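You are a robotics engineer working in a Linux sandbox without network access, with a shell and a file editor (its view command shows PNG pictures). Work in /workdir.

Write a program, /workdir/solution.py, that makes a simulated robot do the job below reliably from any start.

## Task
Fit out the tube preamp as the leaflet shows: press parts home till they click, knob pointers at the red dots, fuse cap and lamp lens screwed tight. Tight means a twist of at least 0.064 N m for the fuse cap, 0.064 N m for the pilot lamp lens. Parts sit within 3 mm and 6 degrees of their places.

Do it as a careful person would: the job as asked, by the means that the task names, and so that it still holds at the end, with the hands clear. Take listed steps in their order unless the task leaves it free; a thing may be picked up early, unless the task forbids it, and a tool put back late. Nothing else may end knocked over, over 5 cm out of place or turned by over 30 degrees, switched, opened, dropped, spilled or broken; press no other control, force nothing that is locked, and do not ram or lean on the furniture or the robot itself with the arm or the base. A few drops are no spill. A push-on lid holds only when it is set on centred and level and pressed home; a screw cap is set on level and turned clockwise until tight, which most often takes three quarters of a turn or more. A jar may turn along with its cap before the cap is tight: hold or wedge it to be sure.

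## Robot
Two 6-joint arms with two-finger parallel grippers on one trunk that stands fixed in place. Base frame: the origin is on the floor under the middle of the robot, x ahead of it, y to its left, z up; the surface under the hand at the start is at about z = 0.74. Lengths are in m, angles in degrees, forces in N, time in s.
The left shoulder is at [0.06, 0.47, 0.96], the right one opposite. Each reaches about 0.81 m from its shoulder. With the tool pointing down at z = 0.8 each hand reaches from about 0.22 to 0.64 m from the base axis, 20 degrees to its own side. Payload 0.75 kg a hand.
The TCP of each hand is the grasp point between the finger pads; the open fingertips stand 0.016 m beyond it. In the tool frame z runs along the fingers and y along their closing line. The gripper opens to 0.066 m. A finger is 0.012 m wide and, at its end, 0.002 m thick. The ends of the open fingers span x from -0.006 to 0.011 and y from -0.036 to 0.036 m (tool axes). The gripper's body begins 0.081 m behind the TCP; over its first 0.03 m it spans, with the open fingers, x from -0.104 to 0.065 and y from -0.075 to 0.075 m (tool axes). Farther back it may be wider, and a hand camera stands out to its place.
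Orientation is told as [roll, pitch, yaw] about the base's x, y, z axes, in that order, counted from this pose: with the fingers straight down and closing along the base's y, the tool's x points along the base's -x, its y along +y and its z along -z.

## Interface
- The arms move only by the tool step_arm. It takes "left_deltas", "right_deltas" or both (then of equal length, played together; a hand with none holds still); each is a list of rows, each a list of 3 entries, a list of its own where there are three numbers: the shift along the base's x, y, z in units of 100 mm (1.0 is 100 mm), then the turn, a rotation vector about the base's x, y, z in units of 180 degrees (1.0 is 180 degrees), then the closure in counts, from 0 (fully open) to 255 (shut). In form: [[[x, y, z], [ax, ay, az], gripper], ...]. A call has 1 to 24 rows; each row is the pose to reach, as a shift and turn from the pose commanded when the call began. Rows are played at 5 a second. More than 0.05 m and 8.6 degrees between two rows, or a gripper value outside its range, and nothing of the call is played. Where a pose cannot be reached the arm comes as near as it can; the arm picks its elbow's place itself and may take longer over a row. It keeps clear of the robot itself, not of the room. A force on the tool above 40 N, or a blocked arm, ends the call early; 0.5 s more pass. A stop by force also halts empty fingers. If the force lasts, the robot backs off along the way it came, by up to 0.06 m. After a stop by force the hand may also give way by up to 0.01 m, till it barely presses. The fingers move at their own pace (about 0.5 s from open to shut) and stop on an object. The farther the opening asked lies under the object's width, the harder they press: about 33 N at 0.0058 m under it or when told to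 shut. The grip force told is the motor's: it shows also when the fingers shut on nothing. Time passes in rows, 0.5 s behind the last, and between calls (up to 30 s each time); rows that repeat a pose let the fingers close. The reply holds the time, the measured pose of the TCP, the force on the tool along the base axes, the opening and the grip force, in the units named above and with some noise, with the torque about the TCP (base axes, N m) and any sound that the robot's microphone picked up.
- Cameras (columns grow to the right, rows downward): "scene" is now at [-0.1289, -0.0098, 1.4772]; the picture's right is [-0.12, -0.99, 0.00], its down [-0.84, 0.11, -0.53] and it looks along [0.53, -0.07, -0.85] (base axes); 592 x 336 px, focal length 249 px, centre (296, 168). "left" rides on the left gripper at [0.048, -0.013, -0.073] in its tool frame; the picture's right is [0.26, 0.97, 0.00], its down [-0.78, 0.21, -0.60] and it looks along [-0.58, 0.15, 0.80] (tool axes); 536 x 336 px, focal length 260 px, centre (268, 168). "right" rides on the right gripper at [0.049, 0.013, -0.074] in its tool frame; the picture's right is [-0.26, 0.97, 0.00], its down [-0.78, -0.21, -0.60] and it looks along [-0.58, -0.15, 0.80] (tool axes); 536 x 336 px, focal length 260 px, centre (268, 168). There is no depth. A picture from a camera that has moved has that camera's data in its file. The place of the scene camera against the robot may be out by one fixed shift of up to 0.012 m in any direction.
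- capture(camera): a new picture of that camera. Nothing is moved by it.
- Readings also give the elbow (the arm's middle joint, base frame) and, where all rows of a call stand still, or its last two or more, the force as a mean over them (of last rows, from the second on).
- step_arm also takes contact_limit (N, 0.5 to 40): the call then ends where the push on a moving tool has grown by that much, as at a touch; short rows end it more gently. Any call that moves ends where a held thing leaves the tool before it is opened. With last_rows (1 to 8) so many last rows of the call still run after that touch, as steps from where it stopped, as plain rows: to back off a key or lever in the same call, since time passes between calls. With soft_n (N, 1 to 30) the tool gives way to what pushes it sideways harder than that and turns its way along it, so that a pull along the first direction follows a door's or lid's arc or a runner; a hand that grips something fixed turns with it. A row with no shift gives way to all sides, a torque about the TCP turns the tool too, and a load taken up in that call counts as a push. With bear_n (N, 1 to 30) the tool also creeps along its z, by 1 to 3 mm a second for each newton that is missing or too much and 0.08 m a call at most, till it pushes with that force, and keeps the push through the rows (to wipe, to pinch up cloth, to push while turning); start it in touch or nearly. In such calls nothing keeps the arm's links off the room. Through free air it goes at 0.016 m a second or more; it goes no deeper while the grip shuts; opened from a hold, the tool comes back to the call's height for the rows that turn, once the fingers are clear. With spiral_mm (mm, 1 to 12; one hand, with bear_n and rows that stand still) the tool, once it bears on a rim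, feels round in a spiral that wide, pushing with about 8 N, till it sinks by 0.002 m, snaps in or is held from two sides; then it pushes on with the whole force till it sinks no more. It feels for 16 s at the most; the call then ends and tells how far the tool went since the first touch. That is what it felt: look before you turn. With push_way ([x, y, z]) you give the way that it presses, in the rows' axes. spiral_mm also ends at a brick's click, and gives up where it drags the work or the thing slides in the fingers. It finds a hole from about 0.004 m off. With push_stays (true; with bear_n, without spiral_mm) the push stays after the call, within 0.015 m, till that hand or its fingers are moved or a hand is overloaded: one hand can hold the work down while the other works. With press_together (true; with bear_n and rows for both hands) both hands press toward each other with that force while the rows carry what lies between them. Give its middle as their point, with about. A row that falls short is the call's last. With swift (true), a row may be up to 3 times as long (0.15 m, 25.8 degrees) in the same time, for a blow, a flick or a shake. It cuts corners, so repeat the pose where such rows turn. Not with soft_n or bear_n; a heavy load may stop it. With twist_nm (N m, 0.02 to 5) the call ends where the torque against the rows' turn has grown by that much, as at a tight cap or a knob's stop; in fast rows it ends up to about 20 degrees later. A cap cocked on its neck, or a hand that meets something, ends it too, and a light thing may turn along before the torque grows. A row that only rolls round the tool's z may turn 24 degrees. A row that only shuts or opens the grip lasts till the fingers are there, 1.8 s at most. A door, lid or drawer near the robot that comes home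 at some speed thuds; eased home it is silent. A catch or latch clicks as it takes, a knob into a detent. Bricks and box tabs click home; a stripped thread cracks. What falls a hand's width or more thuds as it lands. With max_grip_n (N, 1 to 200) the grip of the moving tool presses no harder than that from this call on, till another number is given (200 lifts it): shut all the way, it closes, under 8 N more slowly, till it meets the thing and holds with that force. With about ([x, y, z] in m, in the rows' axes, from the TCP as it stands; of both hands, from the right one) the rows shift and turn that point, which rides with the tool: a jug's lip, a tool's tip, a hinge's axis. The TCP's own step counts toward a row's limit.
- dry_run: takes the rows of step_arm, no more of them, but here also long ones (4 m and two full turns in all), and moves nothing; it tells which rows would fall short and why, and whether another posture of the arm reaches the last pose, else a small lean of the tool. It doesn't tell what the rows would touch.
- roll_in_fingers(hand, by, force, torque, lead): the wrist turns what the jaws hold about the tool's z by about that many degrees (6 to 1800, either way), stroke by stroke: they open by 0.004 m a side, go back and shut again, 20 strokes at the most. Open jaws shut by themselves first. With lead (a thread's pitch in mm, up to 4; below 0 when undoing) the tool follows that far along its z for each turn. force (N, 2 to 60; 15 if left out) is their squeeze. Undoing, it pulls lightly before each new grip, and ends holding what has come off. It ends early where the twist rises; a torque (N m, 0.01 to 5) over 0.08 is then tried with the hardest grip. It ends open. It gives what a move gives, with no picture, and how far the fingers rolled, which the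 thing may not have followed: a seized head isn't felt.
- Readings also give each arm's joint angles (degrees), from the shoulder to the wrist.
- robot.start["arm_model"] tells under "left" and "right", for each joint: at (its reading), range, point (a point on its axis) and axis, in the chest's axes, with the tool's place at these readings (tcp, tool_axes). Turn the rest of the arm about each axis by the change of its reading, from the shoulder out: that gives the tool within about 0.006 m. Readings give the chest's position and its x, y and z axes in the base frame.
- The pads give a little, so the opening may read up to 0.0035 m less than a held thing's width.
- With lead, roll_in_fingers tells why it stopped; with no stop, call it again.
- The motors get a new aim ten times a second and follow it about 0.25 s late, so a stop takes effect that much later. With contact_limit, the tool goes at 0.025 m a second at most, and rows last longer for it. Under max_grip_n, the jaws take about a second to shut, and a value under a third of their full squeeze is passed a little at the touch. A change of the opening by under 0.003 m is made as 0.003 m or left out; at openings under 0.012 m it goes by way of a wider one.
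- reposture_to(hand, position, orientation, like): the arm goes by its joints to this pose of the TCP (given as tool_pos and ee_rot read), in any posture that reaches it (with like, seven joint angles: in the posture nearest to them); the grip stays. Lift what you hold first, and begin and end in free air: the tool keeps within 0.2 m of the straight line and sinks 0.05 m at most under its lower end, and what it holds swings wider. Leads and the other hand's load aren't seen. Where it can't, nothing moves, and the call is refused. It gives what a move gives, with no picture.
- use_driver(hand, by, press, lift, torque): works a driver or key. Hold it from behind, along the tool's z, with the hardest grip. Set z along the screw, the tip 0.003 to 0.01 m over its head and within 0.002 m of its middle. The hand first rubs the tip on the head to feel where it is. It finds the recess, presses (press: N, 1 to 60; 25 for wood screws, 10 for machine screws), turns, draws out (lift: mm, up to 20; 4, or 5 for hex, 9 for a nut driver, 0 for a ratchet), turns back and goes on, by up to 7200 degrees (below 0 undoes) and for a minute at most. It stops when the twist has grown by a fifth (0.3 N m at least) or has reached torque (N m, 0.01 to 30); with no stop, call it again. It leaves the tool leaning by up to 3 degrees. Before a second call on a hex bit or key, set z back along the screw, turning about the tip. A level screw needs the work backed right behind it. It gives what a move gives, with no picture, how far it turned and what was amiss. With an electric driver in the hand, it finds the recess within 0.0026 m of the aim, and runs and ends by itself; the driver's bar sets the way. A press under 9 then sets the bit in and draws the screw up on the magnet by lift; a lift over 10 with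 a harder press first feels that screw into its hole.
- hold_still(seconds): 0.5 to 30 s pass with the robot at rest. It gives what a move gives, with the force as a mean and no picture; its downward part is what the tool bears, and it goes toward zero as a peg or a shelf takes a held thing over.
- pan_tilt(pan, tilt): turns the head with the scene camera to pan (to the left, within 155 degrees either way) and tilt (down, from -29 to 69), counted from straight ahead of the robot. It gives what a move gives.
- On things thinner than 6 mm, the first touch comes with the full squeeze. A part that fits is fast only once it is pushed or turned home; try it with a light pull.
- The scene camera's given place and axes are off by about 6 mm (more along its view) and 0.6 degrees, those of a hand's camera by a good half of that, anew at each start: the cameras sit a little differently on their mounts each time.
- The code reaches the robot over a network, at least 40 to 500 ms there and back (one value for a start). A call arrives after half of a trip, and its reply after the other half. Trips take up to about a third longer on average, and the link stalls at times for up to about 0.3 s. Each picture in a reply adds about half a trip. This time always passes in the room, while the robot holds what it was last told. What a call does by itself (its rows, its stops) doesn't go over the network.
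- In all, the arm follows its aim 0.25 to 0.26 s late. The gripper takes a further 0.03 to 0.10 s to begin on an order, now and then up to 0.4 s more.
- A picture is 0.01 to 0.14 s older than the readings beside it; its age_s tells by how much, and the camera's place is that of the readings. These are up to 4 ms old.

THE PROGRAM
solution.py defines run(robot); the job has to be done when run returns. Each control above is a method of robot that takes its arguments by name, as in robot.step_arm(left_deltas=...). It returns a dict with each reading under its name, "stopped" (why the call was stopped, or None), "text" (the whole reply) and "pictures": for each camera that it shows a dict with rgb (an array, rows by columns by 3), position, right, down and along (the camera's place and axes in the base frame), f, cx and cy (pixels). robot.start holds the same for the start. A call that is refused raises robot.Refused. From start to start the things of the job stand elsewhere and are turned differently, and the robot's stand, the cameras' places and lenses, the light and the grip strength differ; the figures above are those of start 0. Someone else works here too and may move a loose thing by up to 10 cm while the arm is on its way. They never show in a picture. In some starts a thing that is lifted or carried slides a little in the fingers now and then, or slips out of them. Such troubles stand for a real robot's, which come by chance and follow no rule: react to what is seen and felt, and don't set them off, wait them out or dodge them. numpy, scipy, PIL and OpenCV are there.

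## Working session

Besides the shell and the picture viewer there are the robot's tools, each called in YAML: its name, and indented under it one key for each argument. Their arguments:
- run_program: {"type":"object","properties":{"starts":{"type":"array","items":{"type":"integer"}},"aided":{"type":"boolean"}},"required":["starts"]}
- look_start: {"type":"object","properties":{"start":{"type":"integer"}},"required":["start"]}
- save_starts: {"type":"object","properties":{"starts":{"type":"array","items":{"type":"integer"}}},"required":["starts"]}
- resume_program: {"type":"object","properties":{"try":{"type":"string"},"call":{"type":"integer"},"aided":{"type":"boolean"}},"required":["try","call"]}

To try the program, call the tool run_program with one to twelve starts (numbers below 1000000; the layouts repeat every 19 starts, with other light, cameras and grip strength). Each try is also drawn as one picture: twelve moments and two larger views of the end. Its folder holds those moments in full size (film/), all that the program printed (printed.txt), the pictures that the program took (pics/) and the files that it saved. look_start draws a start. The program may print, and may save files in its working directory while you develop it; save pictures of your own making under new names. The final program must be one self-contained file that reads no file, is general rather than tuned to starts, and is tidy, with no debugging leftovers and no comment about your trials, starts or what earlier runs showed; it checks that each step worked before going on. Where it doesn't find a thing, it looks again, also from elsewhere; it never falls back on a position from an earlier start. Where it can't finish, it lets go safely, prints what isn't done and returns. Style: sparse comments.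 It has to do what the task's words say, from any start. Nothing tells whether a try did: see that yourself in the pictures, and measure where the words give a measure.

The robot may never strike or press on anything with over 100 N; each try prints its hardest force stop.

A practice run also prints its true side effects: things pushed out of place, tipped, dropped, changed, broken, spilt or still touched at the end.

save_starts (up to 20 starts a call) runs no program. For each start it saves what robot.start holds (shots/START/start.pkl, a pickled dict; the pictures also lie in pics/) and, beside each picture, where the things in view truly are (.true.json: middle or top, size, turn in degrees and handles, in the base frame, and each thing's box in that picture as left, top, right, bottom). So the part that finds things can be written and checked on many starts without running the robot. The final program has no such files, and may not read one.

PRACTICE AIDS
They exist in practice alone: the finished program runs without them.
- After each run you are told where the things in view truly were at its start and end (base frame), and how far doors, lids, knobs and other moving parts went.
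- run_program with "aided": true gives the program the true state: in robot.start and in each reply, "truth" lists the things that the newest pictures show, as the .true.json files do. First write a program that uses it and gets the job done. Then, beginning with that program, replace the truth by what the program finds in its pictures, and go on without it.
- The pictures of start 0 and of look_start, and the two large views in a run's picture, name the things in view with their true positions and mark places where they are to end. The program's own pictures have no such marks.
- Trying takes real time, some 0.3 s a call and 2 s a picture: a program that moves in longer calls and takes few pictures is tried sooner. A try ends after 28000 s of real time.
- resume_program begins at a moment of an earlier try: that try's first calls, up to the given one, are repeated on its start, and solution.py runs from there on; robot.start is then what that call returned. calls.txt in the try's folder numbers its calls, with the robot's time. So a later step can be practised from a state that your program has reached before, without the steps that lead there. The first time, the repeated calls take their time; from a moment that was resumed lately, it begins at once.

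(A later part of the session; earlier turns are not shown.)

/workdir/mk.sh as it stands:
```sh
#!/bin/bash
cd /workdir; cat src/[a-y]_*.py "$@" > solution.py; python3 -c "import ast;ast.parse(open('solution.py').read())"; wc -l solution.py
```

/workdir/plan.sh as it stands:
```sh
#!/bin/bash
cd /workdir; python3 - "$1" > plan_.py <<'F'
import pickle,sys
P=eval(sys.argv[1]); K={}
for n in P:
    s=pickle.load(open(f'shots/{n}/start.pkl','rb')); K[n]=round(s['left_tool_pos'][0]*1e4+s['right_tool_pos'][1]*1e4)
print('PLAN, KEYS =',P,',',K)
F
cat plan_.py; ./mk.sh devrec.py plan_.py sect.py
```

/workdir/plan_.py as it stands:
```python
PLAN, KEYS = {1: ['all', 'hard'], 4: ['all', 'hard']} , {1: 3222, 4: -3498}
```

```bash
cd /workdir && tail -12 src/c_fit.py; head -28 src/d_arm.py; cat src/e_cell.py src/f_plan.py
```

```text
            total, seen = outline_scores(shot, self.kind.bare, poses, 0.6 + 0.5 * blur)
            return self.scores(shot, poses, blur) + (self.kind is not FUSE) * total / (seen + 2) - norm(cost)

        steps = np.mgrid[-14:15, -4:5, -7:8, 0:1, 0:1].reshape(5, -1).T
        best = steps[merit(steps, self.COARSE).argmax()]
        around = np.r_[np.mgrid[-1:2, -1:2, -1:2, 0:1, 0:1].reshape(5, -1).T, np.eye(5)[3:], -np.eye(5)[3:]]
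        for size in np.repeat([0.6, 0.3, 0.15, 0.08], 4):
            merits = merit(best + size * around, self.FINE)
            best = best + size * around[merits.argmax()]
        unmoved = merit(np.zeros((1, 5)), self.FINE)[0]
        REC['fit'] = merits.max(), unmoved  #dev
        return screw(best @ ways) @ held if merits.max() > unmoved + margin else held


# ---------------------------------------------------------------- arms

OPEN = 0.066
SHOULDER, ELBOW = np.arange(6) == 1, np.arange(6) == 2
PLAY = np.radians([0.14, 0.8, 0.34, 0.08, 0.13, 0.10])     # half the friction band of each joint
SAG = np.radians([0, -1.2, -0.32, 0, -0.14, 0])            # the middle of that band
SAG_RANGE = np.radians([0.15, 0.35, 0.45, 0.35, 0.35, 0.35])
STIFFNESS = np.array([135.0, 230.0, 230.0, 30.0, 80.0, 16.0])
# Three cross-sections of a finger from its pad's middle line, a little on the large side.
FINGER = MM * np.array([[(6.5, 0, 17.5), (6.5, 3, 17.5), (-6.5, 3, 17.5), (-6.5, 0, 17.5)],
                        [(14, 0, -20), (15, 19, -20), (-15, 19, -20), (-14, 0, -20)],
                        [(21, 0, -42), (28, 42, -42), (-26, 35, -50), (-22, 0, -50)]])
FINGER_EDGES = MM * np.array([((-3, 0, 16.5), (3, 0, 16.5)), ((-20.4, 3.9, -30), (-5.55, 0, 14)),
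                              ((5.5, 2.15, 14), (10.85, 11.1, -10))])
# Gripper body, camera and motor as boxes in the tool frame.
BODY = MM * np.array([((-32, -78, -110), (32, 78, -58)), ((32, -35, -95), (70, 35, -60)),
                      ((-104, -25, -145), (-32, 25, -95))])
PAD = MM * np.array([0, 0, 8])


def hand_points(opening):
    """Points on the outside of the hand, in the tool frame."""
    loops = np.concatenate([np.linspace(a, b, 6) for a, b in zip(FINGER, FINGER[1:])])
    finger = np.concatenate([loops + t * (np.roll(loops, 1, 1) - loops) for t in (0, 0.33, 0.67)]).reshape(-1, 3)
    points = [(finger + [0, opening / 2, 0]) * [1, side, 1] for side in (-1, 1)]
    for low, high in BODY:


# ---------------------------------------------------------------- the work place

TOP_HEIGHT = 0.802
# Views of the printed marks: fingertip place in mm, then heading, tilt and roll in degrees.
SURVEY = {
    'left': [((-40, 150, 120), 30, 40, -135), ((-60, 80, 130), -30, 40, -90), ((-140, 180, 100), -15, 0, -90),
             ((-80, 190, 80), 15, 0, -45), ((10, 0, 110), 0, 25, 135), ((-130, 15, 110), 15, 35, 0)],
    'right': [((-100, -60, 130), -30, 40, 90), ((10, -110, 160), 30, 40, 45), ((-70, -120, 100), 30, 5, 45),
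              ((-130, -130, 110), 30, 40, -90), ((-80, 30, 80), -30, 40, 0), ((-140, -90, 90), -15, 0, 0)]}


class Cell:
    """Both arms, and where the chassis stands between them."""

    def __init__(self, robot):
        self.robot = robot
        self.rough = self.sight_chassis()
        self.arms = self.left, self.right = [Arm(robot, side, self.rough) for side in ('left', 'right')]

    def sight_chassis(self):
        score, chassis = find_chassis(self.robot.start['pictures']['scene'], TOP_HEIGHT)
        for pan in (0, 25, -25):
            if score < 0.45:
                self.robot.pan_tilt(pan=pan, tilt=50)
                score, chassis = find_chassis(self.robot.capture(camera='scene')['pictures']['scene'], TOP_HEIGHT)
        if score < 0.35:
            raise Trouble('the chassis was not found')
        return chassis

    def other(self, arm):
        return self.right if arm is self.left else self.left

    def rest_pose(self, arm):
        point = apply(inv(arm.chassis), [0.38, 0.29 * arm.sign, 0.98])
        return pose(leaning(arm.heading(point), 15), point)

    def survey(self):
        """Calibrates each arm against the marks printed on the chassis."""
        for arm in self.arms:
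            arm.reset(self.rest_pose(arm))
        shots = {arm: [] for arm in self.arms}
        for arm in self.arms:
            for attempt, (point, turn, tilt, roll) in enumerate(SURVEY[arm.side] * 2):
                if attempt >= 6 and len(arm.fixes) >= 5:
                    break
                point = MM * np.array(point) + UP * 0.02 * (attempt >= 6)
                view = pose(leaning(arm.heading(point) + turn, tilt, roll), point)
                if not arm.reaches(view, 2):
                    continue
                arm.swing(view)
                shots[arm].append(arm.look())
                marks, camera, information = find_marks(shots[arm][-1])
                if len(marks) >= 10:
                    arm.keep_fix(camera, information)
                    misfit = calibrate(self.arms, self.rough)
            if len(arm.fixes) < 3 or misfit > 3:
                raise Trouble(f'the {arm.side} camera could not make out the chassis')
            arm.swing(self.rest_pose(arm))
        for arm in self.arms:
            arm.find_fingers(shots[arm])


# ---------------------------------------------------------------- what stands where

class Seat:
    """A place on the chassis, in mm.

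    Heights of the part's foot: at home, led down to, caught, where it stands on the rim, and clear of everything.
    """

    def __init__(self, name, kind, x, y, heights, radius=0):
        home, self.led, self.caught, self.rim, self.entry = MM * np.array(heights)
        self.name, self.kind, self.radius, self.pose = name, kind, radius * MM, pose(None, (x * MM, y * MM, home))

    def at(self, height):
        return raised(self.pose, height - self.pose[2, 3])


class Part:
    """A part with the pose of its foot; x is along a knob's pointer or a plug's key."""

    def __init__(self, kind, T):
        self.kind, self.pose, self.seated = kind, T, False


VALVES = [('V4', -22), ('V3', 28), ('V2', 78), ('V1', 128)]
SEATS = ([Seat(name, kind, 62, y, (1, 0.5, 5.5, 8, 8), 15) for name, kind, y in
          (('INPUT 2', TRANSFORMER, 50), ('INPUT 1', TRANSFORMER, 115), ('RECTIFIER', RECTIFIER, -22))]
         + [Seat(name, TUBE, 2, y, (1, 0.5, 5.5, 7.6, 8), 12) for name, y in VALVES]
         + [Seat(name, SHIELD, 2, y, (0.5, 24, 43, 24, 59)) for name, y in VALVES]
         + [Seat('FUSE', FUSE, -58, -131, (0, 11, 16.5, 11, 21), 10),
            Seat('POWER', LENS, -58, -83, (2, 2, 6.6, 7.4, 15), 8), Seat('FUSE', CAP, -58, -131, (12.3, 12, 19, 21, 31))]
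         + [Seat(name, kind, -62, y, (3, 4, 8.5, 12, 12), 4) for name, kind, y in
            zip(('GAIN 1', 'LEVEL 1', 'GAIN 2', 'LEVEL 2'), (GAIN, LEVEL, GAIN, LEVEL), SHAFTS)])
KNOBS, SCREWED, PINNED = (GAIN, LEVEL), (CAP, LENS), (TRANSFORMER, RECTIFIER, TUBE)
KEYED = KNOBS + (TRANSFORMER, RECTIFIER)
# The chassis, a little low so that fingertips may come near its top, and its mains transformer.
BLOCKS = MM * np.array([((-97, -162, -60), (97, 162, -4)), ((19, -151, 0), (101, -69, 63))])
TILTS = np.arange(0, 49, 4)
GAP, STROKE = 15 * MM, 120


def yaw_of(T):
    return np.arctan2(T[1, 0], T[0, 0]) / DEG


def tilt_of(T):
    """Angle between the z axis and the vertical, in degrees."""
    return np.arccos(min(abs(T[2, 2]), 1.0)) / DEG


def grasp_pose(kind, T, heading, tilt):
    """Tool pose that has the pads on the axis of a standing part."""
    return pose(leaning(heading, tilt), T[:3, 3] + UP * kind.grip) @ pose(None, -PAD)


def part_points(kind):
    angle, z = np.meshgrid(np.radians(np.arange(0, 360, 30)), np.linspace(0, kind.height, 5))
    return np.c_[kind.radius * np.cos(angle.ravel()), kind.radius * np.sin(angle.ravel()), z.ravel()]


def clearance(points, parts):
    """Least distance of each set of points from the chassis and the parts."""
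    gaps = [np.maximum(low - points, points - high).max(-1).min(-1) for low, high in BLOCKS]
    posts = [(seat.at(0), seat.radius, seat.entry) for seat in SEATS if seat.radius]
    low, high = points.reshape(-1, 3).min(0), points.reshape(-1, 3).max(0)
    for T, radius, height in posts + [(part.pose, part.kind.radius, part.kind.height) for part in parts]:
        if np.maximum(low - T[:3, 3], T[:3, 3] - high).max() < height + 0.04:
            own = (points - T[:3, 3]) @ T[:3, :3]
            gaps.append(np.maximum(np.hypot(own[..., 0], own[..., 1]) - radius,
                                   np.abs(own[..., 2] - height / 2) - height / 2).min(-1))
    return np.min(gaps, 0)


def merits(poses, opening, parts):
    """Room round the hand at each tool pose, in mm up to what is ample; far below zero where there is none."""
    hand = hand_points(opening)
    room = clearance(np.array([apply(T, hand) for T in poses]), parts) / MM
    return np.where(room > 1.5, np.minimum(room, 10), -1000)


def grips(arm, kind, T, parts, headings):
    """Merit of each tilt and heading for a grip on a part that stands at T."""
    room = np.array([merits([grasp_pose(kind, T, heading, tilt) for heading in headings], kind.width + GAP, parts)
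                     for tilt in TILTS])
    aside = np.abs(headings - arm.heading(T[:3, 3]))
    return room - 0.04 * aside - 1000 * (aside > 85) - 0.08 * TILTS[:, None]


def plan_move(arm, part, goal, others, keyed, setbacks, steepest=48):
    """Tool poses for taking a standing part and for putting it at the goal, or None. Each setback varies the choice."""
    kind, spread = part.kind, np.arange(-80, 81, 10)
    takes = 10 * round(arm.heading(part.pose[:3, 3]) / 10) + spread
    puts = takes + yaw_of(goal @ inv(part.pose)) if keyed else arm.heading(goal[:3, 3]) + spread
    merit = grips(arm, kind, part.pose, others, takes)[:, :, None] + grips(arm, kind, goal, others, puts)[:, None]
    merit -= 1000 * (keyed * (1 - np.eye(len(takes))) + (TILTS > steepest)[:, None, None])
    merit += min(setbacks, 2.5) * np.random.default_rng(setbacks).random(merit.shape)

    @cache
    def reached(putting, heading, tilt):
        T = grasp_pose(kind, goal if putting else part.pose, heading, tilt)
        return arm.reaches(T, 15) and arm.reaches(raised(T, 0.07), 0)

    for index in np.argsort(-merit, axis=None)[:(merit > -100).sum()]:
        t, i, j = np.unravel_index(index, merit.shape)
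        if reached(True, puts[j], TILTS[t]) and reached(False, takes[i], TILTS[t]):
            return grasp_pose(kind, part.pose, takes[i], TILTS[t]), grasp_pose(kind, goal, puts[j], TILTS[t])
    return None


def stroke_pose(seat, heading, tilt):
    return grasp_pose(seat.kind, seat.at(seat.led + 3 * MM), heading, tilt)


def plan_stroke(arm, seat, others):
    """Heading and tilt at which a clockwise stroke has the most room and stays in reach."""
    plans = []
    for aside in range(-30, 31, 10):
        heading = arm.heading(seat.pose[:3, 3]) + STROKE / 2 + aside
        for tilt in TILTS[:6]:
            poses = [stroke_pose(seat, heading - turn, tilt) for turn in range(0, STROKE + 1, 15)]
            near = arm.reaches(raised(poses[0], 0.02)) and arm.reaches(poses[-1])
            merit = merits(poses, seat.kind.width + GAP, others).min() - 0.02 * abs(aside) - 0.2 * tilt
            plans.append((near, merit, heading, tilt))
    return max(plans)[2:]
```

```bash
cd /workdir && cat src/g_job.py | sed -n 1,280p
```

```text
# ---------------------------------------------------------------- the job

# Views of loose parts: the point looked at, from the middle of their area, and its distance in mm, then rise and turn.
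STOCK_VIEWS = [((0, 0, -30), 280, 57, 0), ((10, -25, -30), 270, 54, 40), ((10, -15, -30), 270, 54, -40),
               ((120, -5, -20), 240, 48, 0)]
AREAS = MM * np.array([(0, 270, 0), (-180, 110, 0), (-110, 380, 0)])
RELAYS = MM * np.array([(-185, y) for y in (-50, -100, 0, -150, 50)])
# Aims of the tries at a seat, away from the shoulder: this is where sight and arm are least sure.
OUTWARD = MM * np.array([-0.3, -1.3, 0.6, -0.6, -2.3, 1.4, -1.3, -0.3])
TURNING_GRIP, TIGHT = 25, 0.075
HARD = 0  #dev


class Job(Cell):
    """Fits the parts one by one, and looks at the outcome of each step."""

    def __init__(self, robot):
        super().__init__(robot)
        self.parts, self.losses, self.arm, self.setbacks = [], [], self.left, 0
        self.load = self.held = self.imprint = self.lost = None
        self.bias = np.eye(4)

    def others(self, part):
        return [other for other in self.parts if other is not part]

    def missing(self, kind):
        return kind.count - sum(part.kind is kind for part in self.parts)

    def nearest_arms(self, point):
        return sorted(self.arms, key=lambda arm: arm.distance(point))

    @property
    def tool(self):
        return self.bias @ self.arm.tool

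    @property
    def foot(self):
        return (self.tool @ self.held)[:3, 3]

    # ------------------------------------------------------------ moving

    def use(self, arm):
        if arm is not self.arm:
            self.travel(self.rest_pose(self.arm))
            self.arm = arm

    def travel(self, goal):
        """Up, across and down to a tool pose, just high enough to clear everything."""
        arm = self.arm
        if arm.astray:
            arm.rise(0.02)
        points = hand_points(max(arm.opening, arm.width))
        if self.load:
            points = np.r_[points, apply(self.held, part_points(self.load.kind))]
        for height in np.arange(min(arm.tool[2, 3], goal[2, 3], 0.2), 0.21, 8 * MM):
            up = arm.straight(arm.q, arm.lifted(arm.tool, height), 20 * MM)
            across = arm.curve(up[-1], arm.lifted(goal, height))
            swept = np.array([apply(arm.at(q), points) for q in np.linspace(up[-1], across[-1], 3 * len(across))])
            if min(clearance(swept, self.others(self.load)).min(), swept[..., 2].min() - RACK) > 13 * MM:
                break
        down = arm.straight(across[-1], goal, 15 * MM) if height > goal[2, 3] else []
        self.bias = np.eye(4)
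        arrived = arm.follow(up + across + down)
        if self.load:
            self.check_load()
        if not arrived:
            raise Mishap('the arm met something on its way')

    def sink(self, goal, point, beyond=None):
        """Comes down onto a tool pose, with the error that the marks last showed taken off."""
        self.arm.sink(inv(self.bias) @ goal, point, beyond)

    def back_off(self, part):
        """Lifts the open fingers clear of the part between them."""
        tips = apply(self.tool, [0, 0, 0.017])[2]
        self.arm.rise(max(part.pose[2, 3] + part.kind.height + 0.016 - tips, 0.015))

    # ------------------------------------------------------------ looking

    def look(self):
        """A picture whose camera pose is corrected by the marks that it shows."""
        shot = self.arm.look()
        camera = correct_camera(shot)
        if camera is not None:
            self.bias = camera @ inv(shot.camera)
        shot.camera = self.bias @ shot.camera
        return shot

    def view(self, target, distance, rise, turn):
        arm = self.arm
        heading = arm.heading(target) + turn
        R = leaning(heading, 57 - rise)
        goal = pose(R, target - distance * leaning(heading, 90 - rise)[:, 2] - R @ arm.mount[:3, 3])
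        arm.opening = OPEN
        self.travel(arm.lifted(goal, 0))
        return self.look()

    def take_stock(self, arm, middle):
        """Looks at the area round a point from several sides, and notes the loose parts that stand there."""
        self.use(arm)
        tag('stock')  #dev
        shots = [self.view(middle + MM * np.array(target) * [1, arm.sign, 1], distance * MM, rise, turn)
                 for target, distance, rise, turn in STOCK_VIEWS]
        self.note_stock(shots, middle + MM * np.array([30, 20 * arm.sign, 0]))

    def note_stock(self, shots, middle):
        self.parts = [part for part in self.parts if part.seated or norm((part.pose[:3, 3] - middle)[:2]) > 0.15
                      or likeness(shots, part.kind, shifted(part.pose, grid(3 * MM, MM)), 1.2).max() > 0.25]
        spots = middle + grid(0.18, 3 * MM)
        spots = spots[np.minimum(*[arm.distance(spots) for arm in self.arms]) < 0.79]
        inside = (np.abs(spots[:, :2]) < BLOCKS[0, 1, :2]).all(1)
        found = []
        for level in (TABLE, MAT, HOLES, PLATE):
            free = (inside == (level == PLATE)) & (clearance(spots[:, None] + UP * (level + 0.01), self.parts) > 8 * MM)
            poses = shifted(np.eye(4), spots[free] + UP * level)
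            found += [(score - 0.04 * (level != (HOLES if kind in PINNED else MAT)), kind, T)
                      for kind in KINDS if self.missing(kind) and free.any()
                      for score, T in search(shots, kind, poses, self.missing(kind) + 1)]
        for score, kind, T in sorted(found, key=lambda entry: -entry[0]):
            needed = 0.34 + 0.02 * sum(norm(T[:3, 3] - spot) < 0.012 for spot in self.losses)
            if score > needed and self.missing(kind) and clearance(apply(T, [UP * 0.01]), self.parts) > 0.7 * kind.radius:
                for shot in shots:
                    T = with_pointer(shot, kind, T)
                self.parts.append(Part(kind, T))
                say('found %.2f' % score, kind.name, T[:3, 3] / MM)  #dev

    def seek(self, kind):
        """Looks for missing parts: where one was lost, then beside the chassis, then farther off."""
        places = [(arm, area * [1, arm.sign, 1]) for area in AREAS for arm in (self.arm, self.other(self.arm))]
        if self.lost is not None:
            places.insert(0, (self.nearest_arms(self.lost)[0], self.lost * [1, 1, 0]))
        self.lost = None
        for arm, middle in places:
            self.take_stock(arm, middle)
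            if not self.missing(kind):
                break

    def lose(self, part, why):
        self.parts.remove(part)
        self.lost = self.foot if self.load else part.pose[:3, 3]
        self.losses.append(self.lost)
        self.load = None
        raise Mishap(f'a {part.kind.name} {why}')

    def locate(self, part, span, earlier=()):
        """Looks at a part from near by, within a span round where it was. Gives the picture."""
        shot, kind = self.look(), part.kind

        def refine(T):
            shift, share = fit_outline([*earlier, shot], kind.shape, lambda v: pose(None, v) @ T, [2 * MM] * 3, (6, 4, 3, 2))
            T = with_pointer(shot, kind, pose(None, shift) @ T)
            return share + likeness([shot], kind, T[None], 1.5)[0] - 8 * norm((T - part.pose)[:3, 3]), T

        rough = search([shot], kind, shifted(part.pose, grid(span, 1.5 * MM)), 1)
        merit, T = max(map(refine, [part.pose] + [T for _, T in rough]), key=lambda fit: fit[0])
        say('locate %.2f' % merit, (T - part.pose)[:3, 3] / MM, 'yaw %.0f' % yaw_of(T), truth_of(self, kind, T))  #dev
        if merit < 0.66:
            self.lose(part, 'is no longer where it was')
        part.pose = T
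        return shot

    def see_load(self, touched=False):
        """Finds how the held part lies in the fingers now."""
        self.check_load()
        shot, part = self.look(), self.load
        pad = self.tool @ pose(None, PAD)
        held = self.imprint.track(shot, pad, pose(None, -PAD) @ self.held, touched)
        part.pose = with_pointer(shot, part.kind, pad @ held)
        say('load %.2f %.2f' % REC['fit'], 'moved', unscrew(held @ inv(pose(None, -PAD) @ self.held))[[0, 2, 4]] / [MM, MM, DEG], 'tilt %.0f' % tilt_of(part.pose), 'yaw %.0f' % yaw_of(part.pose), 'bias', (self.tool - self.arm.tool)[:3, 3] / MM, truth_of(self, part.kind, part.pose))  #dev
        self.held, self.imprint = inv(self.tool) @ part.pose, Imprint(shot, part.kind, part.pose)

    def check_load(self):
        if self.arm.width < 0.5 * self.load.kind.width:
            self.lose(self.load, 'has left the fingers')

    def inspect(self, part, seat):
        """Looks at a part that has been let go of in its seat, and gives its pose against the seat."""
        kind = part.kind
        poses = shifted(seat.pose, MM * np.mgrid[-1.5:1.6:0.5, -1.5:1.6:0.5, -1:8.1:0.75].reshape(3, -1).T)
        for turn in (None, 0, 35):
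            shot = self.look() if turn is None else self.view(apply(seat.pose, UP * kind.height / 2), 0.17, 57, turn)
            total, seen = outline_scores(shot, kind.bare, poses, 1.0)
            scores = total / (seen + 2)
            T = poses[scores.argmax()]
            shift, _ = fit_outline([shot], kind.bare, lambda v: pose(None, v) @ T, [MM] * 3, (2, 1.5))
            part.pose = with_pointer(shot, kind, pose(None, shift) @ T)
            say('inspect %.2f' % scores.max(), (part.pose - seat.pose)[:3, 3] / MM, 'yaw %.1f' % yaw_of(part.pose), truth_of(self, kind, part.pose))  #dev
            if scores.max() > 0.3:
                return inv(seat.pose) @ part.pose
        self.lose(part, 'has not stayed in its seat')

    # ------------------------------------------------------------ taking and putting

    def take(self, part, grasp):
        """Grips a part and lifts it. False if it stands too far from where the grasp was planned."""
        arm, kind, planned = self.arm, part.kind, part.pose[:3, 3]

        def aim():
            return pose(None, part.pose[:3, 3] - planned) @ grasp

        arm.opening = kind.width + GAP
        tag('pre')  #dev
        height = max(0.045, kind.height - kind.grip + 0.024)
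        back = height * max(0, tilt_of(grasp) - 16) / 32 * unit(grasp[:3, 2] * [1, 1, 0])
        self.travel(pose(None, -back) @ arm.above(grasp, PAD, height))
        first = self.locate(part, 21 * MM)
        tag('at')  #dev
        for attempt in range(4):
            if norm(part.pose[:3, 3] - planned) > 7 * MM:
                return False
            self.sink(aim(), PAD)
            shot = self.locate(part, 9 * MM, [first])
            error = apply(self.tool, PAD) - apply(aim(), PAD)
            say('grasp error', error / MM)  #dev
            if max(norm(error[:2]), abs(error[2] + 0.5 * MM)) < (2.7 + 0.4 * attempt) * MM:
                break
            arm.rise(0.022)
        else:
            return False
        tag('shut')  #dev
        self.imprint = Imprint(shot, kind, part.pose)
        if not self.shut(part, 200):
            self.lose(part, 'was not between the fingers')
        self.load, self.held = part, inv(self.tool) @ part.pose
        axis = self.held[:3, 2]
        self.held[:3, :3] = turn_between(axis, unit(axis * [1, 0, 1])) @ self.held[:3, :3]
        self.held[1, 3] = 0
        self.see_load()
        tag('lift')  #dev
        arm.line(raised(arm.tool, 0.02), 4 * MM, free=False)
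        self.check_load()
        return True

    def shut(self, part, force):
        """Closes the fingers on a part, and opens them again if it is not there."""
        arm = self.arm
        arm.send([], 0, max_grip_n=force)
        say('width %.1f' % (arm.width / MM))  #dev
        found = abs(arm.width - part.kind.width) < 4 * MM
        if not found:
            arm.let_go(max(arm.width + GAP / 2, part.kind.width + GAP))
        return found

    def holding(self, goal, put):
        """The tool pose that has the load at a goal. A part without a key is turned as suits the planned tool pose."""
        keyed = self.load.kind in KEYED and goal[2, 3] > RACK
        return goal @ pose(rot(UP * DEG * (0 if keyed else yaw_of(put @ self.held @ inv(goal))))) @ inv(self.held)

    def carry(self, goal, put, height):
        tag('high')  #dev
        self.travel(self.arm.above(self.holding(goal, put), self.held[:3, 3], height))
        self.see_load()

    def lower(self, goal, put, beyond):
        tag('down')  #dev
        self.sink(self.holding(goal, put), self.held[:3, 3], beyond)
        say('lowered', (self.foot - goal[:3, 3]) / MM, 'tilt %.1f' % tilt_of(self.tool @ self.held), 'F', self.arm.force)  #dev
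        self.check_load()

    def release(self):
        self.arm.let_go(self.load.kind.width + GAP)
        self.load = None

    def set_down(self, goal, put):
        part = self.load
        self.carry(goal, put, 0.018)
        self.lower(goal, put, 4 * MM)
        part.pose = pose(rot(UP * yaw_of(self.tool @ self.held) * DEG), np.r_[self.foot[:2], goal[2, 3]])
        self.release()
        self.back_off(part)

    def free_spots(self, part):
        return [spot for spot in RELAYS if clearance(np.array([[*spot, TABLE + 0.01]]), self.others(part)) > 0.04]

    def put_aside(self):
        """Stands the load on the table in front of the chassis."""
        self.arm.rise(0.02)
        spot = min((np.r_[spot, TABLE] for spot in self.free_spots(self.load)), key=self.arm.distance)
```

```bash
cd /workdir && cat src/g_job.py | sed -n 281,520p; cat src/z_run.py
```

```text
        self.set_down(pose(None, spot), pose(leaning(self.arm.heading(spot), max(tilt_of(self.held), 5))))

    def relay(self, loose):
        """Puts one of the parts on the table in front of the chassis, where both arms reach it."""
        for part in loose:
            keyed = part.kind in KEYED
            for turn, spot, arm in product(sorted(range(-160, 181, 20), key=abs) if keyed else [0],
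                                           self.free_spots(part)[:2], self.nearest_arms(part.pose[:3, 3])):
                goal = pose(rot(UP * turn * DEG), (*spot, TABLE))
                move = plan_move(arm, part, goal, self.others(part), keyed, self.setbacks)
                if move:
                    self.use(arm)
                    say('relay', describe(move))  #dev
                    if self.take(part, move[0]):
                        self.set_down(goal, move[1])
                    return
        self.lose(loose[0], 'stands where no hand can take it')

    # ------------------------------------------------------------ fitting

    def latched(self):
        return self.arm.heard.count('snap') > self.arm.heard.count('pop')

    def enter(self, seat, put):
        """Brings the load into its seat far enough to be let go of. True if it went straight in."""
        arm, kind = self.arm, seat.kind
        rim, clear = seat.at(seat.rim), seat.entry + 14 * MM
        outward = leaning(arm.heading(rim[:3, 3]), 90)[:, 2] * (0.5 if kind is FUSE else 1)
        self.carry(rim, put, clear - seat.rim)
        for attempt, shift in enumerate(np.tile(OUTWARD, 3 if kind is FUSE else 1)):
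            self.lower(pose(None, shift * outward) @ rim, put, seat.rim - seat.led)
            blocked = self.foot[2] > seat.caught and kind is not FUSE
            if blocked:
                arm.push(3, self.foot)
                say('nudged', (self.foot - seat.pose[:3, 3]) / MM, 'F', arm.force)  #dev
            feel = blocked and self.foot[2] > seat.caught and attempt % 4 == 3
            if feel:
                arm.bear(6)
            if self.foot[2] < seat.caught or feel or self.latched():
                self.see_load(True)
                say('entered', (self.foot - seat.pose[:3, 3]) / MM, 'F', arm.force)  #dev
                depth, aside = seat.caught - self.foot[2], norm((self.foot - seat.pose[:3, 3])[:2])
                if self.latched() or (depth > 0 and aside < 2 * MM + depth / 2):
                    return tilt_of(self.tool @ self.held) < 4 and not (feel or (kind in KNOBS and (blocked or attempt)))
            tag('high')  #dev
            arm.rise(clear - self.foot[2])
            self.see_load(True)
        raise Mishap(f'the {kind.name} does not go in')

    def push_until_click(self, point, forces):
        for force in forces:
            if self.latched() or not self.arm.push(force, point):
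                break
            say('push', force, self.tool[:3, 3] / MM, self.arm.force)  #dev

    def press_home(self, part, seat):
        """Presses on the top of a part with the fingertips until it clicks."""
        arm, kind = self.arm, seat.kind
        top = seat.pose[:3, 3] + UP * (kind.height - 6.5 * MM * (kind is TUBE))
        headings = arm.heading(top) + np.arange(-60, 61, 15)
        poses = [pose(leaning(heading, tilt), top) @ pose(None, (-5 * MM * (tilt > 0), 0, -16.5 * MM))
                 for tilt in TILTS for heading in headings]
        merit = merits(poses, 12 * MM, [other for other in self.parts if norm((other.pose - seat.pose)[:2, 3]) > 0.01])
        merit -= (0.2 * TILTS[:, None] + 0.04 * np.abs(headings - arm.heading(top))).ravel()
        goal = next((poses[k] for k in np.argsort(-merit) if arm.reaches(poses[k], 16)), poses[-1])
        tips = apply(inv(goal), top)
        tag('press')  #dev
        say('goal', describe([goal]))  #dev
        arm.opening = 0 if kind is FUSE else 12 * MM
        self.travel(arm.above(goal, tips, 0.028))
        self.look()
        self.sink(raised(goal, 2 * MM), tips, 3 * MM)
        say('touch', (apply(self.tool, tips) - top) / MM, arm.force)  #dev
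        self.push_until_click(top, (5,) if kind is FUSE else (8, 14, 20, 25, 30))
        say('pressed', (apply(self.tool, tips) - top) / MM, arm.force)  #dev
        arm.rise(0.03)
        arm.send([], kind.width + GAP)
        tag('after')  #dev

    def aim_pointer(self, part, seat):
        """Turns a knob that stands on its shaft, between the open fingers, toward the red dot."""
        arm, middle = self.arm, pose(None, seat.pose[:3, 3])
        tag('point')  #dev
        for _ in range(3):
            if abs(yaw_of(part.pose)) < 2 or norm(apply(self.tool, PAD) - apply(part.pose, UP * part.kind.grip)) > 6 * MM:
                return
            if self.shut(part, 200):
                off = yaw_of(with_pointer(self.look(), part.kind, part.pose))
                say('off %.1f' % off)  #dev
                arm.line(middle @ pose(rot(-UP * off * DEG)) @ inv(middle) @ arm.tool, free=False)
                arm.let_go(part.kind.width + GAP)
            self.inspect(part, seat)

    def twist(self, seat, heading, tilt, turn, lift):
        """Turns the hand about the axis of a seat, from a heading on. Gives the clockwise twist at the end."""
        arm, q, path = self.arm, self.arm.q, []
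        for angle in np.linspace(0, turn, int(abs(turn) / 8.05) + 2)[1:]:
            q = arm.must_solve(inv(self.bias) @ raised(stroke_pose(seat, heading + angle, tilt), lift), q)
            path.append(q)
        arm.follow(path, False)
        return -arm.torque @ self.tool[:3, 2]

    def screw_tight(self, part, seat):
        """Turns a part clockwise until it is down and the fingers slip on it at more than the twist asked for."""
        arm, kind, twists, placed = self.arm, seat.kind, [], False
        heading, tilt = plan_stroke(arm, seat, self.others(part))
        start = stroke_pose(seat, heading, tilt)
        tag('screw')  #dev
        say('heading %.0f tilt %d' % (heading, tilt))  #dev
        for stroke in range(28):
            error = apply(self.tool, PAD) - apply(start, PAD)
            if arm.astray or not placed or norm(error[:2]) > 3.5 * MM or abs(error[2]) > 4 * MM:
                self.back_off(part)
                arm.opening = kind.width + GAP
                self.travel(arm.above(start, PAD, 0.028))
                self.look()
                self.sink(start, PAD)
            say('start', error / MM, (apply(self.tool, PAD) - apply(start, PAD)) / MM)  #dev
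            if not self.shut(part, TURNING_GRIP if stroke < 15 else 200):
                if not placed and stroke:
                    self.lose(part, 'has not stayed in its seat')
                placed = False
                continue
            placed = True
            twists.append([self.twist(seat, heading - turn, tilt, -STROKE / 3, -2 * MM)
                           for turn in np.arange(0, STROKE, STROKE / 3) if not arm.astray])
            say('stroke', np.round(100 * np.array(twists[-1])), 'F', arm.force, 'w %.1f' % (arm.width / MM))  #dev
            arm.let_go(kind.width + GAP)
            tight = len(twists) > 3 and np.median(np.concatenate(twists[-3:])) > TIGHT
            if tight and self.inspect(part, seat)[2, 3] < 1.8 * MM:
                for _ in range(HARD):  #dev
                    self.twist(seat, heading - STROKE, tilt, STROKE, MM); self.shut(part, 200)  #dev
                    say('HARD stroke', [round(100 * self.twist(seat, heading - turn, tilt, -STROKE / 3, -2 * MM)) for turn in (0, 40, 80)]); arm.let_go(kind.width + GAP); self.inspect(part, seat)  #dev
                return
            if not arm.astray:
                self.twist(seat, heading - STROKE, tilt, STROKE, MM)
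        raise Trouble(f'the {kind.name} does not come tight')

    def home(self, part, seat):
        return part.pose[2, 3] < seat.pose[2, 3] + 2.5 * MM if part.kind is FUSE else self.latched()

    def fasten(self, part, seat):
        """Presses or screws home a part that stands in its seat, and checks that it is."""
        kind = part.kind
        if kind in SCREWED:
            self.screw_tight(part, seat)
            self.back_off(part)
        else:
            self.inspect(part, seat)
            if kind in KNOBS and not self.latched():
                self.aim_pointer(part, seat)
            self.back_off(part)
            for _ in range(3):
                if not self.home(part, seat):
                    self.press_home(part, seat)
                    self.inspect(part, seat)
            if not self.home(part, seat):
                raise Mishap(f'the {kind.name} does not go home')
            if kind in KNOBS and abs(yaw_of(part.pose)) > 4.5:
                raise Mishap(f'the {kind.name} points past its dot')
        part.pose, part.seated = seat.pose, True
        say('DONE')  #dev

    def plan(self, seat, loose):
        """An arm, a part and the move that takes it straight to the seat, or None."""
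        for part in loose:
            for arm in self.nearest_arms(seat.pose[:3, 3]):
                move = plan_move(arm, part, seat.at(seat.led), self.others(part), seat.kind in KEYED,
                                 self.setbacks, 48 if seat.kind is RECTIFIER else 28)
                if move:
                    return arm, part, move
        return None

    def bring(self, seat):
        """One try at getting a part into the seat. Gives it, or None if it was only moved or found elsewhere."""
        kind = seat.kind
        if self.missing(kind):
            self.seek(kind)
        loose = sorted((part for part in self.parts if part.kind is kind and not part.seated),
                       key=lambda part: min(arm.distance(part.pose[:3, 3]) for arm in self.arms))
        if not loose:
            raise Trouble(f'no {kind.name} was found for {seat.name}')
        inside = [part for part in loose if norm((part.pose - seat.pose)[:2, 3]) < 5 * MM]
        if inside and kind in SCREWED:
            self.use(self.nearest_arms(seat.pose[:3, 3])[0])
            return inside[0]
        plan = self.plan(seat, inside or loose)
        if not plan:
            return self.relay(inside or loose)
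        arm, part, move = plan
        self.use(arm)
        say('move', describe(move))  #dev
        if not self.take(part, move[0]):
            return None
        arm.heard = ''
        if self.enter(seat, move[1]) and kind in KNOBS + PINNED:
            self.push_until_click(self.foot, (8, 14, 19))
        self.release()
        tag('after')  #dev
        part.pose = raised(seat.pose, 2.5 * MM * (kind in SCREWED))
        return part

    def fit(self, seat):
        kind, self.setbacks = seat.kind, 0
        for _ in range(14):
            step(seat)  #dev
            try:
                part = self.bring(seat)
                if part:
                    return self.fasten(part, seat)
            except (Mishap, self.robot.Refused) as why:
                print(f'{seat.name}: {why}')
                self.setbacks += 1
                self.free_hand()
        raise Trouble(f'no {kind.name} could be fitted at {seat.name}')

    def free_hand(self):
        """Sets down whatever is held, and lifts the hand."""
        for _ in range(3):
            try:
                return self.put_aside() if self.load else self.arm.rise(0.04)
            except Mishap as why:
                print(why)
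        raise Trouble('the hand could not be freed')

    def park(self):
        if self.load:
            self.free_hand()
        self.arm.opening = max(self.arm.opening, 0.03)
        self.travel(self.rest_pose(self.arm))


def run(robot):
    job, left = None, list(SEATS)
    try:
        job = Job(robot)
        job.survey()
        while left:
            job.fit(left[0])
            left.pop(0)
    except (Trouble, robot.Refused) as why:
        print(f'Stopped: {why}.')
    try:
        if job:
            job.park()
    except (Trouble, robot.Refused) as why:
        print(f'The hand is not parked: {why}.')
    print('Not done: ' + ', '.join(f'{seat.kind.name} at {seat.name}' for seat in left) if left else 'All parts fitted.')
```

```bash
cd /workdir && cat devrec.py sect.py tf.py fake.py ed.py
```

```text
# ---- dev recorder
import pickle, traceback, time
T0 = time.time(); META = open('meta.pkl', 'wb')
np.set_printoptions(precision=1, suppress=True, linewidth=220, floatmode='fixed')
REC = dict(shots=[], tag='', step='', truth=None, t=0, log=[], job=None)
LOG = open('log.txt', 'w')
def say(*a): print('%4.0f %-12s' % (REC['t'], REC['step'] + ':' + REC['tag']), *a, file=LOG, flush=True)
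_print = print
def print(*a, **k):
    if not k: say('PRINT', *a)
    _print(*a, **k)
def tag(t): REC['tag'] = t
def step(seat): REC['step'] = seat.kind.name.split()[-1][:5] + ' ' + seat.name.replace(' ', '')[:6]; REC['tag'] = ''; say('wall %.0f' % (time.time() - T0))
def describe(move): return REC['job'].arm.side + ' ' + ' '.join('%s h%.0f t%.0f' % ((T[:3, 3] / MM).round().astype(int), yaw_of(T[:3, :3] @ TOOL_DOWN), tilt_of(T)) for T in move)
_look, _note, _send, _init = Arm.look, Arm.note, Arm.send, Job.__init__
def look(self):
    s = _look(self); j = REC['job']
    pickle.dump((None, s.focal, s.centre, s.camera, np.packbits(s.free > 0), dict(true=true_frame(self), tag=REC['tag'], step=REC['step'], side=self.side, model=s.camera.copy(), tool=self.tool, width=self.width, t=REC['t'], chassis=self.chassis, truth=REC['truth'],
        held=j.held.copy() if j.load else None, parts=[(p.kind.name, p.pose.copy(), p.seated, p is j.load) for p in j.parts])), META); META.flush(); return s
STD = ('time_s', 'left_', 'right_', 'chest', 'head pan', 'left joints', 'right joints', 'stops so', 'picture', 'camera')
def note(self, reply):
    _note(self, reply); self.raw = np.radians(reply[self.side + '_joint angles'])[Chain.JOINTS]; REC['t'] = reply['time_s']
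    if reply.get('truth') is not None and reply.get('pictures'): REC['truth'] = reply['truth']
    h = ' / '.join(l for l in reply['text'].split('\n') if l.strip() and not l.startswith(STD))
    if h and (self.stopped or reply.get('heard') or not reply.get('pictures')): say('   >>', h.replace('; the commanded pose is now the measured one', ';=').replace('it sank and bears again, or is held from two sides', 'sank')[:300])
def send(self, aims, then=None, **o):
    q0 = self.q; r = _send(self, aims, then, **o)
    REC['log'].append(dict(side=self.side, tag=REC['step'] + ':' + REC['tag'], t=REC['t'], q0=q0, aims=np.array(aims if len(aims) else [self.aim]), raw=self.raw, q=self.q, drag=self.drag.copy(), trim=self.trim.copy(), F=self.force, M=self.torque, tool=self.tool, w=self.width)); return r
def init(self, robot): REC['job'] = self; _init(self, robot)
Arm.look, Arm.note, Arm.send, Job.__init__ = look, note, send, init
def dump():
    pickle.dump(REC['log'], open('log.pkl', 'wb')); pickle.dump(REC.get('extra'), open('extra.pkl', 'wb'))
def true_frame(arm):
    for t in (REC['truth'] or []) + ([] if 'frame' in REC else list(arm.robot.start.get('truth') or [])):
        if 'chassis' in t['name']: REC['frame'] = pose(rot(UP * (t['yaw'] + 90) * DEG), (t['centre'][0], t['centre'][1], .802))
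    return REC.get('frame', arm.chassis)
def truth_of(job, kind, T):
    W = true_frame(job.arm); p = apply(T, UP * kind.height / 2); o = []
    for t in REC['truth'] or []:
        c = apply(inv(W), t['centre'])
        if kind.name.split()[-1][:4] in t['name'] and ('shield' in t['name']) == (kind is SHIELD) and norm(c - p) < .025:
            o.append('| err %s yaw %.0f tilt %s' % ((p - c) / MM, t['yaw'] + 90 - rotvec(W)[2] / DEG, t['tilt']))
    return ' '.join(o)
def final_truth(job):
    job.robot.capture(camera='scene'); _print('end at %.0f s' % REC['t'])
def run(robot):
    global TURNING_GRIP, HARD
    key = round(robot.start['left_tool_pos'][0] * 1e4 + robot.start['right_tool_pos'][1] * 1e4)
    n, which = min(PLAN.items(), key=lambda e: abs(KEYS[e[0]] - key))
    if abs(KEYS[n] - key) > 1: n, which = -1, list(range(18))
    say('start', n, which)
    try:
        job = Job(robot); job.survey()
        if 'hard' in which: HARD = 2
        if 'all' in which: which = list(range(18))
        for k in which:
            if isinstance(k, int):
                try: job.fit(SEATS[k])
                except Trouble as why:
                    print('GAVE UP', why)
                    if job.load: job.free_hand()
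        job.park(); final_truth(job)
    except Exception: print(traceback.format_exc())
    finally: say('wall %.0f' % (time.time() - T0)); dump()
import fake,sys,numpy as np,os
from sf import PL
os.makedirs('/tmp/tf',exist_ok=True); src=open('solution.py').read(); os.chdir('/tmp/tf')
G={}; exec(compile(src,'solution.py','exec'),G); pose=G['pose']
NM=dict(zip('xfmr rect tube shield fuse cap lens gain level'.split(),G['KINDS']))
CH=eval(sys.argv[1]) if len(sys.argv)>1 else (.535,.05)
def survey(s):
    for a in s.arms:
        a.chassis=s.rough=pose(None,(*CH,.802)); a.reset(s.rest_pose(a))
    s.parts=[G['Part'](NM[n],pose(None,np.array(p)/1000)) for n in NM for p in PL[n]]
    for a in s.arms:
        for area in G['AREAS']: s.take_stock(a,area*[1,a.sign,1])
J=G['Job']; J.survey=survey; G['dump']=lambda:0; J.note_stock=lambda *a:0
J.look=lambda s:None; J.locate=lambda s,p,span,e=():0; G['Imprint']=lambda *a:None; G['PLAN']={2:list(range(18))}; G['KEYS']={2:0}
def see(s,t=0): s.load.pose=s.tool@s.held; return s.load.pose
J.see_load=see
def insp(s,p,seat): p.pose=seat.pose; return np.eye(4)
J.inspect=insp
def bear(a,f): a.line(G['raised'](a.tool,-.011)); a.astray=True
def push(a,f,p): a.heard+='snap'; return False
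G['Arm'].bear=bear; G['Arm'].push=push
sh=J.shut
def shut(s,p,f):
    r.least=p.kind.width; return sh(s,p,f)
J.shut=shut
r=fake.make(G,2); n=[0]; r.least=.02
st=r.step_arm
def step_arm(**k):
    o=st(**k)
    for x in('left','right'): o[x+'_torque']=np.array([0,0,.2])
    return o
r.step_arm=step_arm
G['run'](r); print(r.t,r.n)
g=fake.gaps(G,r); print('gap',g.min())
"""kinematic stand-in for the robot: checks row limits and runs the motion code offline"""
import pickle,numpy as np
def make(G,k=2):
    class Fake:
        class Refused(Exception): pass
        def __init__(s):
            s.start=pickle.load(open(f'/workdir/shots/{k}/start.pkl','rb')); s.K={x:G['Chain'](s.start,x) for x in('left','right')}
            s.q={x:s.K[x].zero.copy() for x in s.K}; s.w={x:.066 for x in s.K}; s.t=0; s.n=0; s.trace=[]; s.m={x:s.q[x].copy() for x in s.K}
        def settle(s,x): s.m[x]=np.clip(s.m[x],s.q[x]-G["SAG"]-G["PLAY"],s.q[x]-G["SAG"]+G["PLAY"])
        def reply(s):
            r=dict(time_s=s.t,text='',stopped=None); s.n+=1
            for x in s.K:
                s.settle(x); q=s.m[x]; T=s.K[x].forward(q)
                r.update({x+'_tool_pos':T[:3,3],x+'_ee_rot':G['Rotation'].from_matrix(T[:3,:3]@G['TOOL_DOWN']).as_euler('xyz',degrees=True),x+'_joint angles':np.degrees(np.insert(q,2,0)),x+'_width':s.w[x],x+'_contact_force':[0,0,0],x+'_torque':[0,0,0]})
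            return r
        def step_arm(s,left_deltas=None,right_deltas=None,**kw):
            for x,rows in(('left',left_deltas),('right',right_deltas)):
                if not rows: continue
                assert len(rows)<=24
                T0=P=s.K[x].forward(s.q[x])
                for d,a,g in rows:
                    T=G['pose'](G['rot'](np.array(a)*np.pi)@T0[:3,:3],T0[:3,3]+np.array(d)/10)
                    assert np.linalg.norm((T-P)[:3,3])<.05 and np.linalg.norm(G['rotvec'](T@G['inv'](P)))<np.radians(8.6) and 0<=g<=255
                    s.q[x]=s.K[x].inverse(T,s.q[x],False); s.settle(x); P=T; s.w[x]=max(s.least,.066*(1-g/255)); s.trace.append((dict(s.q),dict(s.w)))
                s.t+=.2*len(rows)+.7
            return s.reply()
        def reposture_to(s,hand,position,orientation,like):
            s.q[hand]=np.radians(like)[[0,1,3,4,5,6]]; s.t+=3; return s.reply()
        def roll_in_fingers(s,**k): return s.reply()
        def capture(s,camera): return s.start
    return Fake()
def hand(G,w):
    F=G['FINGER'].reshape(-1,3); P=[(F+[0,w/2,0])*[1,s,1] for s in(-1,1)]
    P.append([(x,y,z) for x in np.linspace(-.03,.065,5) for y in np.linspace(-.075,.075,7) for z in (-.081,-.111)])
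    P.append([(x,y,z) for x in np.linspace(-.104,-.03,4) for y in (-.03,0,.03) for z in (-.081,-.111)])
    return np.vstack(P)
def gaps(G,r):
    o=[]
    for q,w in r.trace:
        A,B=[G['apply'](r.K[x].forward(q[x]+np.radians([0,1.1,.5,0,.1,0])),hand(G,w[x])) for x in('left','right')]
        o.append(np.linalg.norm(A[:,None]-B[None],axis=2).min())
    return np.array(o)
def sub(f,a,b):
    s=open(f).read(); assert s.count(a)>=1,(f,a); open(f,'w').write(s.replace(a,b))
def between(f,a,b,new):
    s=open(f).read(); i=s.index(a); j=s.index(b,i); open(f,'w').write(s[:i]+new+s[j:])
A,B,C,E,P,J='src/d_arm.py','src/b_see.py','src/c_fit.py','src/e_cell.py','src/f_plan.py','src/g_job.py'
```

```bash
cd /workdir && ./plan.sh "{2:[0]}" && time python3 tf.py; grep -c DONE /tmp/tf/log.txt; grep -E "PRINT|Trace|Error" /tmp/tf/log.txt | head -20
```

```text
PLAN, KEYS = {2: [0]} , {2: 4059}
1693 solution.py
end at 764 s
764.3999999999996 310
gap 0.12169520809138397
18
real	1m2.914s
user	1m2.299s
sys	0m0.170s
```

```bash
cd /workdir && grep -E "move|relay|goal|heading" /tmp/tf/log.txt | cut -c1-150 | head -50; ./plan.sh "{1:['all']}"; mkdir -p src_021 && cp src/*.py src_021/
```

```text
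  88 trans INPUT2: move left [ 87 306  -4] h-20 t20 [59 51 39] h-20 t20
 107 trans INPUT1: move left [ 88 231  -4] h-30 t20 [ 60 116  39] h-30 t20
 126 recti RECTIF: move left [150 271   8] h-50 t32 [ 59 -19  51] h-50 t32
 149 tube V4:     move left [-43 301  -8] h-20 t20 [  0 -20  35] h-43 t20
 172 tube V3:     move left [-42 236  -8] h-20 t12 [ 1 29 35] h-39 t12
 192 tube V2:     move left [ 19 300  -8] h-10 t4 [ 2 78 35] h-46 t4
 212 tube V1:     move left [ 20 235  -8] h-20 t0 [  2 128  36] h-51 t0
 234 shiel V4:    relay right [  87 -276   -6] h40 t8 [-186  -51  -18] h58 t8
 260 shiel V4:    move left [-187  -49  -18] h-60 t20 [  0 -20  68] h-43 t20
 280 shiel V4:press goal left [  1 -21  81] h-43 t20
 291 shiel V3:    relay right [  87 -217   -6] h60 t20 [-186  -52  -18] h58 t20
 318 shiel V3:    move left [-187  -50  -18] h-60 t12 [ 1 29 68] h-39 t12
 338 shiel V3:press goal left [ 3 27 81] h-39 t12
 349 shiel V2:    relay right [ 147 -276   -7] h20 t24 [-187  -53  -19] h58 t24
 377 shiel V2:    move left [-186  -51  -18] h-60 t4 [ 2 78 68] h-36 t4
 398 shiel V2:press goal left [ 5 76 80] h-36 t4
 409 shiel V1:    relay right [ 146 -218   -8] h40 t36 [-187  -54  -20] h58 t36
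 437 shiel V1:    move left [-186  -51  -18] h-60 t0 [  2 128  68] h-41 t0
 458 shiel V1:press goal left [  2 128  80] h-31 t0
 469 fuse FUSE:   move right [ -50 -335  -17] h20 t0 [ -58 -131   44] h43 t0
 486 lens POWER:  move right [  87 -335  -31] h20 t8 [-59 -84  21] h46 t8
 505 lens POWER:screw heading 106 tilt 8
 558 cap FUSE:    move right [  15 -335  -27] h20 t0 [ -58 -131   35] h43 t0
 576 cap FUSE:screw heading 103 tilt 0
 631 knob GAIN1:  relay right [ -50 -215  -27] h50 t4 [-185  -50  -39] h50 t4
 656 knob GAIN1:  move left [-186  -51  -39] h-40 t0 [-62 128  27] h-40 t0
 677 knob LEVEL1: relay right [ -50 -275  -27] h40 t0 [-185  -50  -39] h40 t0
 698 knob LEVEL1: move left [-186  -51  -39] h-50 t4 [-62  78  27] h-50 t4
 719 knob GAIN2:  move right [  13 -218  -28] h50 t28 [-64  17  26] h50 t28
 739 knob LEVEL2: move right [  14 -277  -27] h50 t16 [-63 -32  27] h50 t16
PLAN, KEYS = {1: ['all']} , {1: 3222}
1693 solution.py
```

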